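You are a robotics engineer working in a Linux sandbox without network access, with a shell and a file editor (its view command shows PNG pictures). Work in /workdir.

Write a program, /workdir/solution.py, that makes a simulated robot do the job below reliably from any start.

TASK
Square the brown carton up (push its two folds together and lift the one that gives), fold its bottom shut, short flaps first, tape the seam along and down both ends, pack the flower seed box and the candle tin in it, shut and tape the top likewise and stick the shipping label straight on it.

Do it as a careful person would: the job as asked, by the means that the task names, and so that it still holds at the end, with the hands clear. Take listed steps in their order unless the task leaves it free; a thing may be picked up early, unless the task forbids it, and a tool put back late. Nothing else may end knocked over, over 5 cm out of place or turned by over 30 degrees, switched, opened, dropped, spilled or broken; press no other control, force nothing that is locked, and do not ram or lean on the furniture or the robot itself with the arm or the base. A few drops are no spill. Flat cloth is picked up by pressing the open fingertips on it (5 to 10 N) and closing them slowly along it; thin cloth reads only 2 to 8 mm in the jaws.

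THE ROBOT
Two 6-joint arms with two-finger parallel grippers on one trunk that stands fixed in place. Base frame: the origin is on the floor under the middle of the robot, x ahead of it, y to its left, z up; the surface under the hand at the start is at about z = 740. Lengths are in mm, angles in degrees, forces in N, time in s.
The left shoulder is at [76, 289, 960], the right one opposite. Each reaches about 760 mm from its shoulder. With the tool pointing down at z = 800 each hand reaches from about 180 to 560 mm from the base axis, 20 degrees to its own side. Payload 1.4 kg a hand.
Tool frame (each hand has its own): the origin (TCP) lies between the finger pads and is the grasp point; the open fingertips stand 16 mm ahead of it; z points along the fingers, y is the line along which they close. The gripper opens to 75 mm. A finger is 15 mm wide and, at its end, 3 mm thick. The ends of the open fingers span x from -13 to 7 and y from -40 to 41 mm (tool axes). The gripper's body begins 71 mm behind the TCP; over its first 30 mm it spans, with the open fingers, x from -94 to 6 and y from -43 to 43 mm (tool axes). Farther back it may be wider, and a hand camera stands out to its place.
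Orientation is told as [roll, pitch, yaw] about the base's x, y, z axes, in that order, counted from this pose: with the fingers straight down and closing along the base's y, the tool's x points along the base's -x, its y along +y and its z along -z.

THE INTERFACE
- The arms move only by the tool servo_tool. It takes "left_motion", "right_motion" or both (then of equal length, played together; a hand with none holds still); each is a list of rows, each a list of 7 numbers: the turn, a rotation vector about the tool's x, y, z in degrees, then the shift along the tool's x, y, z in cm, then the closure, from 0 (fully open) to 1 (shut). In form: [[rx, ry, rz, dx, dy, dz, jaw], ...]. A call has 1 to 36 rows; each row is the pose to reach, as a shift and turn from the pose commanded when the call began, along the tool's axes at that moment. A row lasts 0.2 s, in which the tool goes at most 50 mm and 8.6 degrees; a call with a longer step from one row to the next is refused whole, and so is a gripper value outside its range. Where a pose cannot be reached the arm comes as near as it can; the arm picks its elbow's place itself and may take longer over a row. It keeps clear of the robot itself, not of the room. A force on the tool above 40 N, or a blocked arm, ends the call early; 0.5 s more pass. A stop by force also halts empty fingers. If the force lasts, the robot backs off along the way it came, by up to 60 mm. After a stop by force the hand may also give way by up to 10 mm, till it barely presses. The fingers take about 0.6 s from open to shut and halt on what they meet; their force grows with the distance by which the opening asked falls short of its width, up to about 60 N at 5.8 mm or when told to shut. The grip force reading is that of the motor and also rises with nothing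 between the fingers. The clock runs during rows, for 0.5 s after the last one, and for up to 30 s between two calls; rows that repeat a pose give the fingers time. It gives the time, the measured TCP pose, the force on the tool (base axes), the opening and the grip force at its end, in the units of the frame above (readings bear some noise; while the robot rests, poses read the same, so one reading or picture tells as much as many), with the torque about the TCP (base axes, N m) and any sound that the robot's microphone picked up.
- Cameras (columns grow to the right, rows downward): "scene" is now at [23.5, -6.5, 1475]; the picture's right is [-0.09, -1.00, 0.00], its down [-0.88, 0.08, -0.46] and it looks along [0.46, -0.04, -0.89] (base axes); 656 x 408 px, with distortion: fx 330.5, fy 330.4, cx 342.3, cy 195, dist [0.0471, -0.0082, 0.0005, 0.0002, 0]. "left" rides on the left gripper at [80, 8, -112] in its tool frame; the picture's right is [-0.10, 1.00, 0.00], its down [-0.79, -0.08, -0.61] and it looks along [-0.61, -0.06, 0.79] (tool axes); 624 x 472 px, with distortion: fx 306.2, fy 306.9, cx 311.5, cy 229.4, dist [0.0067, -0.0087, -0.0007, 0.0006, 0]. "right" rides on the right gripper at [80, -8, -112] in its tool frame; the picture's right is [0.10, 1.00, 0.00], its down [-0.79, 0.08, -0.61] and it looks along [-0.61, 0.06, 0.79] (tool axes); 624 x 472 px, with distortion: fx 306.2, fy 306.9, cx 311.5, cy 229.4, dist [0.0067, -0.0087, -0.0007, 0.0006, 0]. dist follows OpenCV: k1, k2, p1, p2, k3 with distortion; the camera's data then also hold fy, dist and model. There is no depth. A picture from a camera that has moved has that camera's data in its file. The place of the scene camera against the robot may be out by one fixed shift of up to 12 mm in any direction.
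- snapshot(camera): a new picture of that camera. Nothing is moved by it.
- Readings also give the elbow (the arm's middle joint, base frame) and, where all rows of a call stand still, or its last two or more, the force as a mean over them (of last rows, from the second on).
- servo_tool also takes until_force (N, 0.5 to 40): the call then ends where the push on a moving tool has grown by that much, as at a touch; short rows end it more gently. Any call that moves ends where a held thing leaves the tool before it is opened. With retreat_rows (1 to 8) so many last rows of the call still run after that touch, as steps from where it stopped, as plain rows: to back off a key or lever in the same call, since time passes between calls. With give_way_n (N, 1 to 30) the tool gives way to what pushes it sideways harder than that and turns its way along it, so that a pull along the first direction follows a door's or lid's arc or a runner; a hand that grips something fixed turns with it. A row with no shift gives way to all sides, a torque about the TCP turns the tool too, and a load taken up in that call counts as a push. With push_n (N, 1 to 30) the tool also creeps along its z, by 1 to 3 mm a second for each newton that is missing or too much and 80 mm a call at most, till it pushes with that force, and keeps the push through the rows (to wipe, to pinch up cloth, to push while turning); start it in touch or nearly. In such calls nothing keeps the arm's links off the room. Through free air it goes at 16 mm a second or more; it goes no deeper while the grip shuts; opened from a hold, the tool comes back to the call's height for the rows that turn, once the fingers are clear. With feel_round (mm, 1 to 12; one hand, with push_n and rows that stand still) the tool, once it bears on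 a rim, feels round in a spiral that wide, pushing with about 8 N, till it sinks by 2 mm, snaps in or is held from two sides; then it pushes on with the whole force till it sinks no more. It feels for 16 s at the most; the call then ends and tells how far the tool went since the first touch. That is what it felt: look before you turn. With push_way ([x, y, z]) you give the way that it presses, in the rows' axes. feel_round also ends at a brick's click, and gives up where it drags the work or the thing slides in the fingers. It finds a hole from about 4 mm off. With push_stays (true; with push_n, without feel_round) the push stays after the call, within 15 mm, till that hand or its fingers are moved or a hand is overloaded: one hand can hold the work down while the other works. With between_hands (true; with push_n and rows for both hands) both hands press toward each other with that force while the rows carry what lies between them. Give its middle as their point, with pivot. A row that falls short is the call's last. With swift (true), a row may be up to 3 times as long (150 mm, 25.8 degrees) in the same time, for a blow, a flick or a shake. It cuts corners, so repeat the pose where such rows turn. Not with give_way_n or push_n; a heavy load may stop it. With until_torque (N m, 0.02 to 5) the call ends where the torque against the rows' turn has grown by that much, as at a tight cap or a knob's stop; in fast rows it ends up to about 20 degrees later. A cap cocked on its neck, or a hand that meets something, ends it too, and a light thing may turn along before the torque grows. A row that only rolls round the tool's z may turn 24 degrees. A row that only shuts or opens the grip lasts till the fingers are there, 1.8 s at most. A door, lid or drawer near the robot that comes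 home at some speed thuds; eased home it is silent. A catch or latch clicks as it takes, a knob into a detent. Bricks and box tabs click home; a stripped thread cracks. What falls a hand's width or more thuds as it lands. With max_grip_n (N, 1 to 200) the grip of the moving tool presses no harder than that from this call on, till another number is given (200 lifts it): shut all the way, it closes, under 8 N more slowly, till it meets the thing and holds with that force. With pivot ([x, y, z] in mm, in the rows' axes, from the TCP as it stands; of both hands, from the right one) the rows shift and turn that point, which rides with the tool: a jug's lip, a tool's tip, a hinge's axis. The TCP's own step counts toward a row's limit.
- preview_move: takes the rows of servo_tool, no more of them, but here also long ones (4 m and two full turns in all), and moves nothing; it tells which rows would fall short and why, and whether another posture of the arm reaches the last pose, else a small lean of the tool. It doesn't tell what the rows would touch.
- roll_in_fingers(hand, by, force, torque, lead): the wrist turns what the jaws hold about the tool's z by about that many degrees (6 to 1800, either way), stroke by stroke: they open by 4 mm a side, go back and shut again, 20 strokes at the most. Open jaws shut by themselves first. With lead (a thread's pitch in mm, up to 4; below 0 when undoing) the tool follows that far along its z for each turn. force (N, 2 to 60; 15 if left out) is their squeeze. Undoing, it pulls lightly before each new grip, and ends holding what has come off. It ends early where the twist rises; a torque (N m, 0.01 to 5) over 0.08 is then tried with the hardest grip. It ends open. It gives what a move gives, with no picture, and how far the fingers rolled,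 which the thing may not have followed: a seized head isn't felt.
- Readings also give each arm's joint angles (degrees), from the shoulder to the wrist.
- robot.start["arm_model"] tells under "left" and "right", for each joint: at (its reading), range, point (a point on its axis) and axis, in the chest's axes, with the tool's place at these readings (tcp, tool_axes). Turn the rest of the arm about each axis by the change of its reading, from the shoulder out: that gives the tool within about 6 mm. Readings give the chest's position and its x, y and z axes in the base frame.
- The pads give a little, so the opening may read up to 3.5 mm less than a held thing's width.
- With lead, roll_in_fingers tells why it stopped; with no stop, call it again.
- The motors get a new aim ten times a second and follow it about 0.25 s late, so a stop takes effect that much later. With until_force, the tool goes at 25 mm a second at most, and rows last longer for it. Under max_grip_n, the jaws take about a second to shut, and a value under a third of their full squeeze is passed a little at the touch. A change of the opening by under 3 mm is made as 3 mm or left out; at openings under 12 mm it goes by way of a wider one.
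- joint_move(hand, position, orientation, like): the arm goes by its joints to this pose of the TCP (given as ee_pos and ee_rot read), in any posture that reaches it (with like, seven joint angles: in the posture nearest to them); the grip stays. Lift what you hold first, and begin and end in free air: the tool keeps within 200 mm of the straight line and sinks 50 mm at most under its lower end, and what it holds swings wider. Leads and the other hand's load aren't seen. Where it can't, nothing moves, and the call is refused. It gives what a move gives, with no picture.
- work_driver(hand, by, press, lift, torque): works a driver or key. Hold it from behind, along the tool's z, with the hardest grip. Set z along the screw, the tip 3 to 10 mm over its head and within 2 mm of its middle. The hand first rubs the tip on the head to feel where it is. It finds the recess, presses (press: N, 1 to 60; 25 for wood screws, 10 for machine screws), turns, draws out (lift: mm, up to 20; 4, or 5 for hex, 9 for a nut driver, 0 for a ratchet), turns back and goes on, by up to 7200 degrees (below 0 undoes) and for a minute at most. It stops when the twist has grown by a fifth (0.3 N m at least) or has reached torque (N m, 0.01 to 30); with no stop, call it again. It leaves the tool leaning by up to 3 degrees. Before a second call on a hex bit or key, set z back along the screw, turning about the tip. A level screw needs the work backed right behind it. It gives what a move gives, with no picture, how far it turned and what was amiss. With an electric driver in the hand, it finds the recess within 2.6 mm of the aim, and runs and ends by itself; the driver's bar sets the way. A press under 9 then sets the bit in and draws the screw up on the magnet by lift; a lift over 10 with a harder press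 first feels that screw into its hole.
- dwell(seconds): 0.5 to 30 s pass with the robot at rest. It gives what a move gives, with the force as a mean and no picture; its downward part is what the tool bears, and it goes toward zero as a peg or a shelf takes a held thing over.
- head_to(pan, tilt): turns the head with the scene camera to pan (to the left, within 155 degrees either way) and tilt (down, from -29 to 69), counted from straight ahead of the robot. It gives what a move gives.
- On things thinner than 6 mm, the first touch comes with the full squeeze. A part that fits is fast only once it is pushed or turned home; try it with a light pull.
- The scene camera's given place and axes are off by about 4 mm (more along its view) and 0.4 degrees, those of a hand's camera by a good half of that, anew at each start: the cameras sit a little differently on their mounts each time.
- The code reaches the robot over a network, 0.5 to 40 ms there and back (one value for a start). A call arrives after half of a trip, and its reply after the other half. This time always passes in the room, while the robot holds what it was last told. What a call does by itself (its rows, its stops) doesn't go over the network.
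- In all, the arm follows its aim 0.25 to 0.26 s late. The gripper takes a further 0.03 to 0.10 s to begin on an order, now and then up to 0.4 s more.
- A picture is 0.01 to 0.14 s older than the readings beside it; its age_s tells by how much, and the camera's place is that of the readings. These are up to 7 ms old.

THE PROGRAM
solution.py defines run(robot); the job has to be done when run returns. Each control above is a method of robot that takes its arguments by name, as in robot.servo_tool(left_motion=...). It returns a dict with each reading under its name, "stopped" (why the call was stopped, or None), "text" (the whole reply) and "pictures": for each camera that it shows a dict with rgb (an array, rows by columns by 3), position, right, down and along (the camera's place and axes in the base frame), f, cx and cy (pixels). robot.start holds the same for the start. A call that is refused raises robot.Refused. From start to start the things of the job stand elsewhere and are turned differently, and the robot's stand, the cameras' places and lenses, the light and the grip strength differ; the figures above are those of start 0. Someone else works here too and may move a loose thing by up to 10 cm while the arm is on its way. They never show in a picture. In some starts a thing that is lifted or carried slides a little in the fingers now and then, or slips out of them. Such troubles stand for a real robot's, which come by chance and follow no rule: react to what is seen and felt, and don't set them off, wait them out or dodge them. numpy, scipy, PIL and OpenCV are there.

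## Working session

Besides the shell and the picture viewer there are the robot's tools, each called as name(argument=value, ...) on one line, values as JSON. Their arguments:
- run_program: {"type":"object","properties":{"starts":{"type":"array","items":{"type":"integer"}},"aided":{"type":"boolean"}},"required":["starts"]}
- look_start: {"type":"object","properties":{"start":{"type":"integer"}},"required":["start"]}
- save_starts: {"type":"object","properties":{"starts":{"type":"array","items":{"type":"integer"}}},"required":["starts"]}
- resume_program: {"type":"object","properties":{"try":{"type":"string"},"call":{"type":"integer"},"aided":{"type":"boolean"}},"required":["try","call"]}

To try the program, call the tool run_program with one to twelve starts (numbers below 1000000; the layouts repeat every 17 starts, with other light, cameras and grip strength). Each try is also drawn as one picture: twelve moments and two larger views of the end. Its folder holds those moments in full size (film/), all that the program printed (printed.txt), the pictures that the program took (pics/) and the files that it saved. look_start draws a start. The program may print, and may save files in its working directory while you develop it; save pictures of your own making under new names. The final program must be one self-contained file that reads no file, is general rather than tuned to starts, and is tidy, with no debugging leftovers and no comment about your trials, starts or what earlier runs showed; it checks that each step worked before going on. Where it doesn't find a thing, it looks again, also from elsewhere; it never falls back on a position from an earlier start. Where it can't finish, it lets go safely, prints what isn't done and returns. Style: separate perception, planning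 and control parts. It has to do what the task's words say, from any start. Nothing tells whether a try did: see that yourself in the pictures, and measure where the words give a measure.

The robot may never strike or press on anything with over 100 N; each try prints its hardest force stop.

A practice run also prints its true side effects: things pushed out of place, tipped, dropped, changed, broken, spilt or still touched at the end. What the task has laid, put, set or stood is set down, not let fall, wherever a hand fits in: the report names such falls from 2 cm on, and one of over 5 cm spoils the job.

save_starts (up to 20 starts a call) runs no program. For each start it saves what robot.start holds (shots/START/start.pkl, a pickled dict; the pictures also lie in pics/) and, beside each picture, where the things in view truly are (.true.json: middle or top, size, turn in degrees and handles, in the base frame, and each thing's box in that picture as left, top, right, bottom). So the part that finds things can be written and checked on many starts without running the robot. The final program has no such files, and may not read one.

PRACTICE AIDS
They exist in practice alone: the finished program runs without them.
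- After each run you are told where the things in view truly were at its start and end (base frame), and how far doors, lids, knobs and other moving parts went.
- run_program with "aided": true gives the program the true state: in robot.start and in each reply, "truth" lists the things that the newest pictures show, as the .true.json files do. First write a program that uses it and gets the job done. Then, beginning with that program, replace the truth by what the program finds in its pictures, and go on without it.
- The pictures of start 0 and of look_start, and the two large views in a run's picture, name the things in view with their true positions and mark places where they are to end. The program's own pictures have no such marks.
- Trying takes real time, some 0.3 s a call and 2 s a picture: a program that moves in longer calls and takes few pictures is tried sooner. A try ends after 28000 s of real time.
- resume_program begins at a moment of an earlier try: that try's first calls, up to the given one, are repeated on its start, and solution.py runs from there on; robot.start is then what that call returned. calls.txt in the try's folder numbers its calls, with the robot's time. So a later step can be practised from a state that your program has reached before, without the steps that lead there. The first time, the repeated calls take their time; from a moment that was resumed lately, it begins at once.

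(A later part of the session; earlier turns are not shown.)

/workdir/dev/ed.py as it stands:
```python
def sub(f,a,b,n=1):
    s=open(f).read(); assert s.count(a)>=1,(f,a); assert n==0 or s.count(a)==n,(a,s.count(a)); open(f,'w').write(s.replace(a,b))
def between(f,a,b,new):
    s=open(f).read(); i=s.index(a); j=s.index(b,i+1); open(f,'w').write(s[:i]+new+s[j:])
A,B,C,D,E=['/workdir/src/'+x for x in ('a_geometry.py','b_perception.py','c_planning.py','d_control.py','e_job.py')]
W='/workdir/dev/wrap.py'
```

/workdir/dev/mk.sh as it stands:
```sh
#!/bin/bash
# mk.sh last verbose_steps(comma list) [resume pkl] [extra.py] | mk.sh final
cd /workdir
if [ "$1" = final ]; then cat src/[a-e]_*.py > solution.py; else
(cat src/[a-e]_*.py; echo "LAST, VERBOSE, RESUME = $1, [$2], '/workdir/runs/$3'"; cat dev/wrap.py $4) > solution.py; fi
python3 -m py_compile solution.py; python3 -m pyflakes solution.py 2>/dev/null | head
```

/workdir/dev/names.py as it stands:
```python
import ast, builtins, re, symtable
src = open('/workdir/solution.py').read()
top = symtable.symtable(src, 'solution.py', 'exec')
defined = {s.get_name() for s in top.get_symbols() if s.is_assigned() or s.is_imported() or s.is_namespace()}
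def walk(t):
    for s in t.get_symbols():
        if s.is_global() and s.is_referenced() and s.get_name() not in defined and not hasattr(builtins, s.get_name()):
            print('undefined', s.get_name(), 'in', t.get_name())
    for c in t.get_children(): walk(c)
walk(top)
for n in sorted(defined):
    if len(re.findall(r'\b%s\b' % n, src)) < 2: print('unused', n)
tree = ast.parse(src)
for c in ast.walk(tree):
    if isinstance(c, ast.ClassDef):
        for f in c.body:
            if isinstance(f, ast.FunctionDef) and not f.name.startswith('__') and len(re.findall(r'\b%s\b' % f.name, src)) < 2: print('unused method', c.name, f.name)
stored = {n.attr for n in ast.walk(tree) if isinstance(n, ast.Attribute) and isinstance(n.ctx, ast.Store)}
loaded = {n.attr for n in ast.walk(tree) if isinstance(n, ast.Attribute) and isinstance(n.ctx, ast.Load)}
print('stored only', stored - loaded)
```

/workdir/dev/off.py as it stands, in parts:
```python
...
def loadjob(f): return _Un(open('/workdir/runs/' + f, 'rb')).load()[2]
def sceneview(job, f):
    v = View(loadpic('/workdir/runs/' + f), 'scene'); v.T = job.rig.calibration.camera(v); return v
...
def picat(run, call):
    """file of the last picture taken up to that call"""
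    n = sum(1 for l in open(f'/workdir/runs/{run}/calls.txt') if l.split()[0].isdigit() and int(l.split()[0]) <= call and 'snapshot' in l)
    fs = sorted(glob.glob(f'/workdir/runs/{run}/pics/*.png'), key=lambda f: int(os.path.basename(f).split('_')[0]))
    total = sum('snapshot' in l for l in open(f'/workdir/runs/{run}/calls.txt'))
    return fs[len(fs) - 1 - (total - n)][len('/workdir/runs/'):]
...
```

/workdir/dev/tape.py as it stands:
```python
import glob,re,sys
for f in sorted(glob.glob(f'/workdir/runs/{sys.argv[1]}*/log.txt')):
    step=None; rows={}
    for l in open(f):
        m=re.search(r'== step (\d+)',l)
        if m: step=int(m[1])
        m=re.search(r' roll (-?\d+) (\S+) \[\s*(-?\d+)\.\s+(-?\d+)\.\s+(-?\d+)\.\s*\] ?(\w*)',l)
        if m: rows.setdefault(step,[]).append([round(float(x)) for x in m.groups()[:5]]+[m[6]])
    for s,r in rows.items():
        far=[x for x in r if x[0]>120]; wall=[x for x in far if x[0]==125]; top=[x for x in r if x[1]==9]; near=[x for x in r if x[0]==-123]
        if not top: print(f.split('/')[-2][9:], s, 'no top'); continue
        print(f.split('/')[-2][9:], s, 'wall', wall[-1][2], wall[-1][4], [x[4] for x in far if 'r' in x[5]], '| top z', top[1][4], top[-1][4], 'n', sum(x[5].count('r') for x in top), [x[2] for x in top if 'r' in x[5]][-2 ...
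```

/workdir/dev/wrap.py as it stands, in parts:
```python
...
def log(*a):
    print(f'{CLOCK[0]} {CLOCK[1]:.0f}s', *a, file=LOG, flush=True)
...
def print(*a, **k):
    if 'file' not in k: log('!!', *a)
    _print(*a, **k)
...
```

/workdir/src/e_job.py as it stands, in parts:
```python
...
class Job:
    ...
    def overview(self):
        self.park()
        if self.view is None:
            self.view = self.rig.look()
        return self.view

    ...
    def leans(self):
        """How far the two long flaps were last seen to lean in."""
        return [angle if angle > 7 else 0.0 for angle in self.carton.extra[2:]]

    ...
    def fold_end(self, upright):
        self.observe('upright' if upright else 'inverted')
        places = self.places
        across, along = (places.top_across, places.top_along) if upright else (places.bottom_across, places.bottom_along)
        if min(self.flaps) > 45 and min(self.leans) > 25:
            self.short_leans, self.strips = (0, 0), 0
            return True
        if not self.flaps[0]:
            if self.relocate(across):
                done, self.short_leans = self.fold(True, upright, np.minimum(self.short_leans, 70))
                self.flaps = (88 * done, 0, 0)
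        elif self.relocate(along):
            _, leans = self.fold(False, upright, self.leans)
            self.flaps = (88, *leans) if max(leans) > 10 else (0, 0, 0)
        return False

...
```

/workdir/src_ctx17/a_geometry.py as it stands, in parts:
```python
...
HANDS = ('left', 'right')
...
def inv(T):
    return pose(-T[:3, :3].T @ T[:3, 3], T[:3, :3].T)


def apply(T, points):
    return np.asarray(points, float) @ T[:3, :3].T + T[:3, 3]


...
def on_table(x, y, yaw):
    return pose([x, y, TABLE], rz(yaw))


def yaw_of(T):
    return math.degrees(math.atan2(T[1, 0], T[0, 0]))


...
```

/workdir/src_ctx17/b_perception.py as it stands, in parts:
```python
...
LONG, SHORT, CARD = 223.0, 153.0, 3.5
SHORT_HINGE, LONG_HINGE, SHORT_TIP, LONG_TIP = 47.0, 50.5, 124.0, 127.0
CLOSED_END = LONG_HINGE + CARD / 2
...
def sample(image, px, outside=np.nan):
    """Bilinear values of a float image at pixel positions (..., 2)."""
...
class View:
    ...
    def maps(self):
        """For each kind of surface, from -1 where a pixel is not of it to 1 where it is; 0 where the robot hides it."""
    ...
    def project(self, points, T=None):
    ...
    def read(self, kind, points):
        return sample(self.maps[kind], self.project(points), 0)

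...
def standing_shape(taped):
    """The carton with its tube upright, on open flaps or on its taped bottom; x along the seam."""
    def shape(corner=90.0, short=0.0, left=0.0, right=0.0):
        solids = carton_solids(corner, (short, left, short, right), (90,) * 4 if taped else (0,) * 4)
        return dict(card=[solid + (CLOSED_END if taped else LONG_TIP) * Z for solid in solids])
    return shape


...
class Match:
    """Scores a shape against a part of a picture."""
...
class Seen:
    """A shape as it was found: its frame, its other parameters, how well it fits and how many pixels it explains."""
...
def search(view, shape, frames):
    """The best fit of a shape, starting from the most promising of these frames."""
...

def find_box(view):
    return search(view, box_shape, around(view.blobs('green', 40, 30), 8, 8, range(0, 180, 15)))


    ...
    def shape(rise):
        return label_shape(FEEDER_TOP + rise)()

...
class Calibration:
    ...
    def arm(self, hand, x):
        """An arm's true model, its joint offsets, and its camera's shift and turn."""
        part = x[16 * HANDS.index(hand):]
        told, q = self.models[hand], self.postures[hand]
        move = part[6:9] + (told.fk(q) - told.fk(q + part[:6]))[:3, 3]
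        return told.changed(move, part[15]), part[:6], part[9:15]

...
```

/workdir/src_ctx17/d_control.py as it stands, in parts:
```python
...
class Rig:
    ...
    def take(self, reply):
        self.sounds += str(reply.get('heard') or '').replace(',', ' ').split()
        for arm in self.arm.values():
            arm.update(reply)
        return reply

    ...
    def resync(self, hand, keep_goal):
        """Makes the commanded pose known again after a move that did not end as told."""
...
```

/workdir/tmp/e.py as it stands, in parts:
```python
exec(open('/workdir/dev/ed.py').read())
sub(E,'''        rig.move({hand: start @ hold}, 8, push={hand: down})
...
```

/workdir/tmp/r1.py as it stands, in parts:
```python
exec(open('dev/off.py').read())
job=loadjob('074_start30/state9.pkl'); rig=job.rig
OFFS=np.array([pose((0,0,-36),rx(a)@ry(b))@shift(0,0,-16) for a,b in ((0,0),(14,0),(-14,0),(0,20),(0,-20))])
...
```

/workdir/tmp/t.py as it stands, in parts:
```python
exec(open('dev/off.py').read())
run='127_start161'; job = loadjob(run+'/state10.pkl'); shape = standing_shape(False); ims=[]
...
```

View /workdir/tmp/s.png

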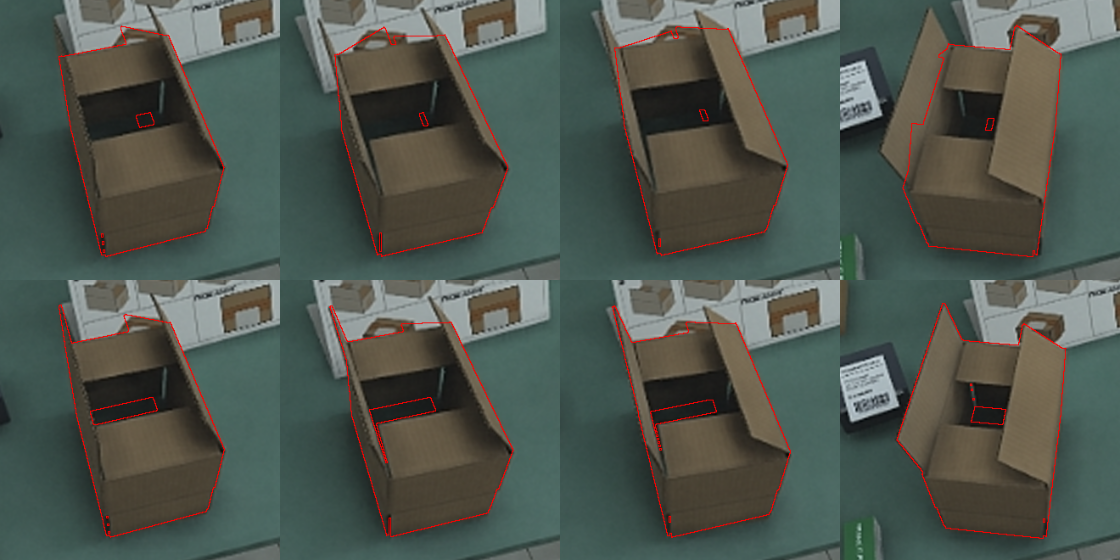

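```bash
cd /workdir; python3 - <<'EOF'
exec(open('dev/ed.py').read())
sub(B, "def find_box(view):", '''def gap_darkness(view, frame, hinge, across):
    """At these places across the gap between the folded short flaps: near 1 where it is seen, near -1 where a long flap hides it."""
    def look(image, xs, ys):
        return sample(image, view.project(apply(frame, np.array(list(product(xs, ys, (hinge,))), float)))).reshape(len(xs), -1)

    grey = view.smooth.mean(-1)
    lit = np.median(look(grey, (-90, -75, -60, 60, 75, 90), range(-60, 61, 10)))
    dark = np.clip((0.6 - look(grey, range(-10, 31, 5), across) / lit) / 0.1, -1, 1)
    return np.maximum(dark, -look(view.maps['card'], range(-10, 31, 5), across)).mean(0)


def long_flap_angles(view, carton, taped):
    """How far the two long flaps lean in, by the carton's outline and by what they hide of the gap under them."""
    shape, frame, (corner, short) = standing_shape(taped), carton.frame, carton.extra[:2]
    match, angles, across = Match(view, shape, frame, 40), np.arange(-24.0, 91, 3), np.arange(-72.0, 73, 2)
    left = np.array([match.score(shape(corner, short, angle, 90), frame) for angle in angles])
    right = np.array([match.score(shape(corner, short, 90, angle), frame) for angle in angles])
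    hinge = (CLOSED_END if taped else LONG_TIP) + LONG_HINGE
    _, eye, above = apply(inv(frame), view.T[:3, 3]) - hinge * Z
    tip, rise = SHORT / 2 * (1 - np.sin(np.radians(angles))), SHORT / 2 * np.cos(np.radians(angles))
    edges = [eye + (side * tip - eye) * above / (above - rise) for side in (1, -1)]
    seen = (across < edges[0][:, None, None]) & (across > edges[1][None, :, None])
    score = (left[:, None] + right) / match.zoom ** 2 + 15 * seen @ gap_darkness(view, frame, hinge, across)
    return angles[list(np.unravel_index(score.argmax(), score.shape))]


def find_box(view):''')
EOF
dev/mk.sh final; cat > tmp/leans.py <<'EOF'
exec(open('dev/off.py').read())
import sys
res = []
for f in sorted(glob.glob('runs/1[012]*/log.txt')):
    run = f.split('/')[1]
    if not os.path.exists(f'runs/{run}/state0.pkl') or not os.path.exists(f'runs/{run}/state9.pkl') or not glob.glob(f'runs/{run}/pics/*.png'): continue
    job = loadjob(run + '/state9.pkl'); step = 0; out = []
    for l in open(f):
        m = re.search(r'== step (\d+)', l)
        if m: step = int(m[1]); out += ['|'] * (step == 14)
        m = re.match(r'(\d+) \S+ find carton \[(.*?)\] \[(.*?)\]', l)
        if m and step in (9, 14):
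            p, e = [np.array(x.split(), float) for x in (m[2], m[3])]
            if e[1] < 60: continue
            v = sceneview(job, picat(run, int(m[1])))
            a = long_flap_angles(v, Seen(on_table(*p), e, 1), step == 14)
            res.append((run, int(m[1]), step, p, e, a))
            out.append(f'{a[0]:.0f},{a[1]:.0f}' + (f'<{m[1]}:{e[2]:.0f},{e[3]:.0f}>' if np.abs(a - e[2:]).max() > 12 else ''))
    print(run.replace('start', ''), *out)
pickle.dump(res, open('tmp/leans.pkl', 'wb'))
EOF
python3 tmp/leans.py
```

```text
103_82 3,0 0,3 51,54 | 3,6 0,3 18,54 51,54
103_84 3,0 -3,3 48,54 | 3,6 -3,3 45,54
103_88 3,0 -3,3 48,54 | 3,12<882:3,-1> -3,3 21,54 51,54
103_90 3,0 -3,3 48,54 | 3,9 -3,3 51,54
103_91 0,0 0,0 48,54 | 3,6 -3,3 48,54
103_92 0,-3 -3,0 51,54 | 0,3 -3,0 48,54
103_95 0,-3 -3,0 45,54 | 3,9 -3,3 21,54 45,54
103_98 6,0 -3,3 45,54 | 3,9 0,3 45,54
105_100 0,0 -3,0 54,54 | 3,15<917:3,-1> -3,3 45,54
105_103 3,0 -3,0 48,54 | 3,6 -3,3 21,54 51,54
105_104 3,0 -3,3 54,54 | 3,9 0,3 51,54
105_106 3,0 0,3 51,54 | 3,6 -3,3 51,54
105_110 3,0 -3,3 54,54 | 3,9 -3,3 48,54
105_111 3,0 -3,3 48,54 | 3,12<884:4,-1> 0,3 51,54
105_113 3,-3 -3,3 0,27 51,54 | 6,9 0,3 45,54
105_114 3,-3 -3,3 51,54 | 3,9 -3,3 45,54
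114_115 6,0 -3,3 48,57 | 3,12<844:4,-3> 0,3 51,54
114_118 3,0 -3,3 48,54 | 3,9 0,3 0,0 48,54
114_119 -6,0 -3,3 48,54 | 3,12<815:4,-1> -3,3 21,54 51,54
114_120 0,0 -3,0 54,54 | 3,12 -3,3 45,54
114_122 0,-3 -3,0 21,54 51,54 | 3,9 0,3 48,54
114_124 3,0 -3,3 54,54 | 3,9 0,3 51,54
114_127 3,0 -3,3 45,54 | 3,9 -3,3 24,54 48,54
114_133 3,-3 0,0 48,54 | 3,9 0,3 51,54
117_121 3,0 -3,3 27,54 54,54
117_123 0,0 0,0 57,54 | 3,9 0,3 48,54
117_129 0,-3 0,0 48,54 | 3,9 -3,3 48,54
117_132 6,0 -3,3 45,54 | 3,9 0,3 48,57
117_135 3,0 0,3 51,54 | 3,9 -3,3 48,54
117_139 6,0 -3,3 51,54 | 6,12<850:5,-3> 0,3 51,54
117_152 3,0 0,3 45,54 | 3,9 0,3 48,54
120_158 3,-3 -3,3 51,54 | 3,12 -3,3 51,54
127_158 3,0 -3,3 51,54 | 3,6 -3,3 30,54 48,54
127_159 3,-3 -3,0 48,54 | 3,12<814:3,-2> -3,3 51,54
127_160 3,-3 -3,3 48,51 | 3,6 -3,3 51,54
127_161 3,0 -3,3 0,24<403:-0,60> -12,30<504:61,29>
127_162 3,0 0,3 48,54 | 3,9 0,0 48,54
127_167 3,-3 0,0 54,54 | 3,6 0,3 51,54
```

```bash
cd /workdir && python3 - <<'EOF'
exec(open('dev/ed.py').read())
sub(E, '''        places = self.places
        across, along =''', '''        if self.flaps[0] and abs(yaw_of(self.carton.frame)) < 45:
            self.carton.extra[2:] = long_flap_angles(self.overview(), self.carton, upright)
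        places = self.places
        across, along =''')
sub(E, "min(self.flaps) > 45 and min(self.leans) > 25", "min(self.flaps) > 45 and min(self.leans) > 35")
sub(E, "[angle if angle > 7 else 0.0 for angle", "[angle if abs(angle) > 7 else 0.0 for angle")
EOF
cat > dev/x_sync.py <<'EOF'
def fixup(job):
    job.rig.take(job.rig.robot.start); job.view = None
    for h in HANDS: job.rig.resync(h, False); job.rig.arm[h].gap = job.rig.arm[h].width
    job.flaps = (88, 48, 48)
EOF
dev/mk.sh 11 "" 127_start161/state9.pkl dev/x_sync.py
```

```text
(no output)
```

resume_program(try="127_start161", call=504)

```text
start 161: the program ran to its end; ended at 793 s after 290 calls; force stops 0; side effects: none; picture: runs/128_start161/film.png
truly, at the start (base frame, mm): brown carton middle [419.0, -165.0, 742.0], turned -86.0 degrees; flower seed box middle [402.0, 94.0, 760.0], turned 97.0 degrees; brown carton inside top [374.0, -168.0, 818.0], turned -86.0 degrees; candle tin middle [395.0, 254.0, 761.0], turned -19.0 degrees; shipping label middle [572.0, 125.0, 815.0], turned -81.0 degrees; brown carton left bottom flap middle [332.0, -136.0, 748.0], turned to 0.0 degrees (shut 90.0, open 0.0); brown carton front bottom flap middle [330.0, -171.0, 742.0], turned to 0.0 degrees (shut 90.0, open 0.0); brown carton left wall middle [417.0, -130.0, 748.0], turned to 2.0 degrees (shut 90.0, open 0.0); spare tape roll middle [435.0, 355.0, 764.0], turned -90.0 degrees; brown carton back bottom flap middle [340.0, -321.0, 751.0], turned to 0.0 degrees (shut 90.0, open 0.0); brown carton back wall middle [429.0, -315.0, 751.0], turned to 178.0 degrees (shut 90.0, open 0.0); brown carton left top flap middle [501.0, -124.0, 748.0], turned to 0.0 degrees (shut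 90.0, open 0.0); brown carton front top flap middle [508.0, -159.0, 742.0], turned to 0.0 degrees (shut 90.0, open 0.0); brown carton back top flap middle [517.0, -309.0, 751.0], turned to 0.0 degrees (shut 90.0, open 0.0)
truly, at the end (base frame, mm): brown carton middle [438.0, -53.0, 866.0], turned -178.0 degrees; flower seed box middle [321.0, 157.0, 760.0], turned 180.0 degrees; brown carton inside top [440.0, -130.0, 911.0], turned -178.0 degrees; candle tin middle [395.0, 254.0, 761.0], turned -19.0 degrees; shipping label middle [572.0, 125.0, 815.0], turned -81.0 degrees; spare tape roll middle [435.0, 355.0, 764.0], turned -90.0 degrees; green tape gun middle [499.0, -599.0, 769.0], turned 2.0 degrees; brown carton back wall middle [437.0, -207.0, 866.0], turned to 92.2 degrees (shut 90.0, open 0.0); brown carton right wall middle [326.0, -133.0, 866.0], turned to 87.8 degrees (shut 90.0, open 0.0); brown carton right bottom flap middle [364.0, -133.0, 913.0], turned to 90.0 degrees (shut 90.0, open 0.0); brown carton back bottom flap middle [436.0, -169.0, 917.0], turned to 90.3 degrees (shut 90.0, open 0.0)
truly, parts that move: brown carton left bottom flap turns from 90 (shut) to 0 (open) degrees: 0 at the start, 0 to 143.3 on the way, 90 at the end; brown carton front bottom flap turns from 90 (shut) to 0 (open) degrees: 0 at the start, -27.5 to 90.3 on the way, 90.3 at the end; brown carton left wall turns from 90 (shut) to 0 (open) degrees: 2 at the start, 2 to 135 on the way, 87.8 at the end; brown carton back bottom flap turns from 90 (shut) to 0 (open) degrees: 0 at the start, -11.7 to 90.3 on the way, 90.3 at the end; brown carton back wall turns from 90 (shut) to 0 (open) degrees: 178 at the start, 45 to 178 on the way, 92.2 at the end; brown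 carton left top flap turns from 90 (shut) to 0 (open) degrees: 0 at the start, 0 to 0 on the way, 0 at the end; brown carton front top flap turns from 90 (shut) to 0 (open) degrees: 0 at the start, -3.1 to 5 on the way, 1 at the end; brown carton back top flap turns from 90 (shut) to 0 (open) degrees: 0 at the start, -3 to 10.3 on the way, 2 at the end
[9:244] [10:358] end [532, 793.0]
```

```bash
cd /workdir && grep -E 'find carton|!!|tape length' runs/128_start161/log.txt | cut -c1-100; python3 dev/tape.py 128; dev/mk.sh final; python3 dev/names.py; awk 'length>140' solution.py
```

```text
245 564s find carton [ 428.7 -173.8    0.8] [88. 83. 62. 31.] q0.80
261 586s find carton [ 430.9 -124.4    3.4] [87. 85. 94. 52.] q0.75
358 655s find carton [ 431.6 -130.9    0.5] [89. 83. 47. 57.] q0.92
358 655s find carton [ 431.8 -131.1    0.7] [89. 84. 46. 57.] q0.92
532 793s find carton [ 436.6 -131.4    1.4] [90. 80. 83. 72.] q0.95
532 793s tape length 67
532 793s !! end [532, 793.0]
161 10 wall 126 -28 [-59, -48, -28] | top z 2 2 n 11 [-75, -88] end -88 | near -113 [-18, -33, -52]
stored only set()
```

```bash
cd /workdir; rm -rf src_ctx17; cp -r src src_ctx17; df -h . | tail -1; dev/mk.sh 17 ""
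```

```text
/dev/vda        252G  6.1G   76G   8% /
```

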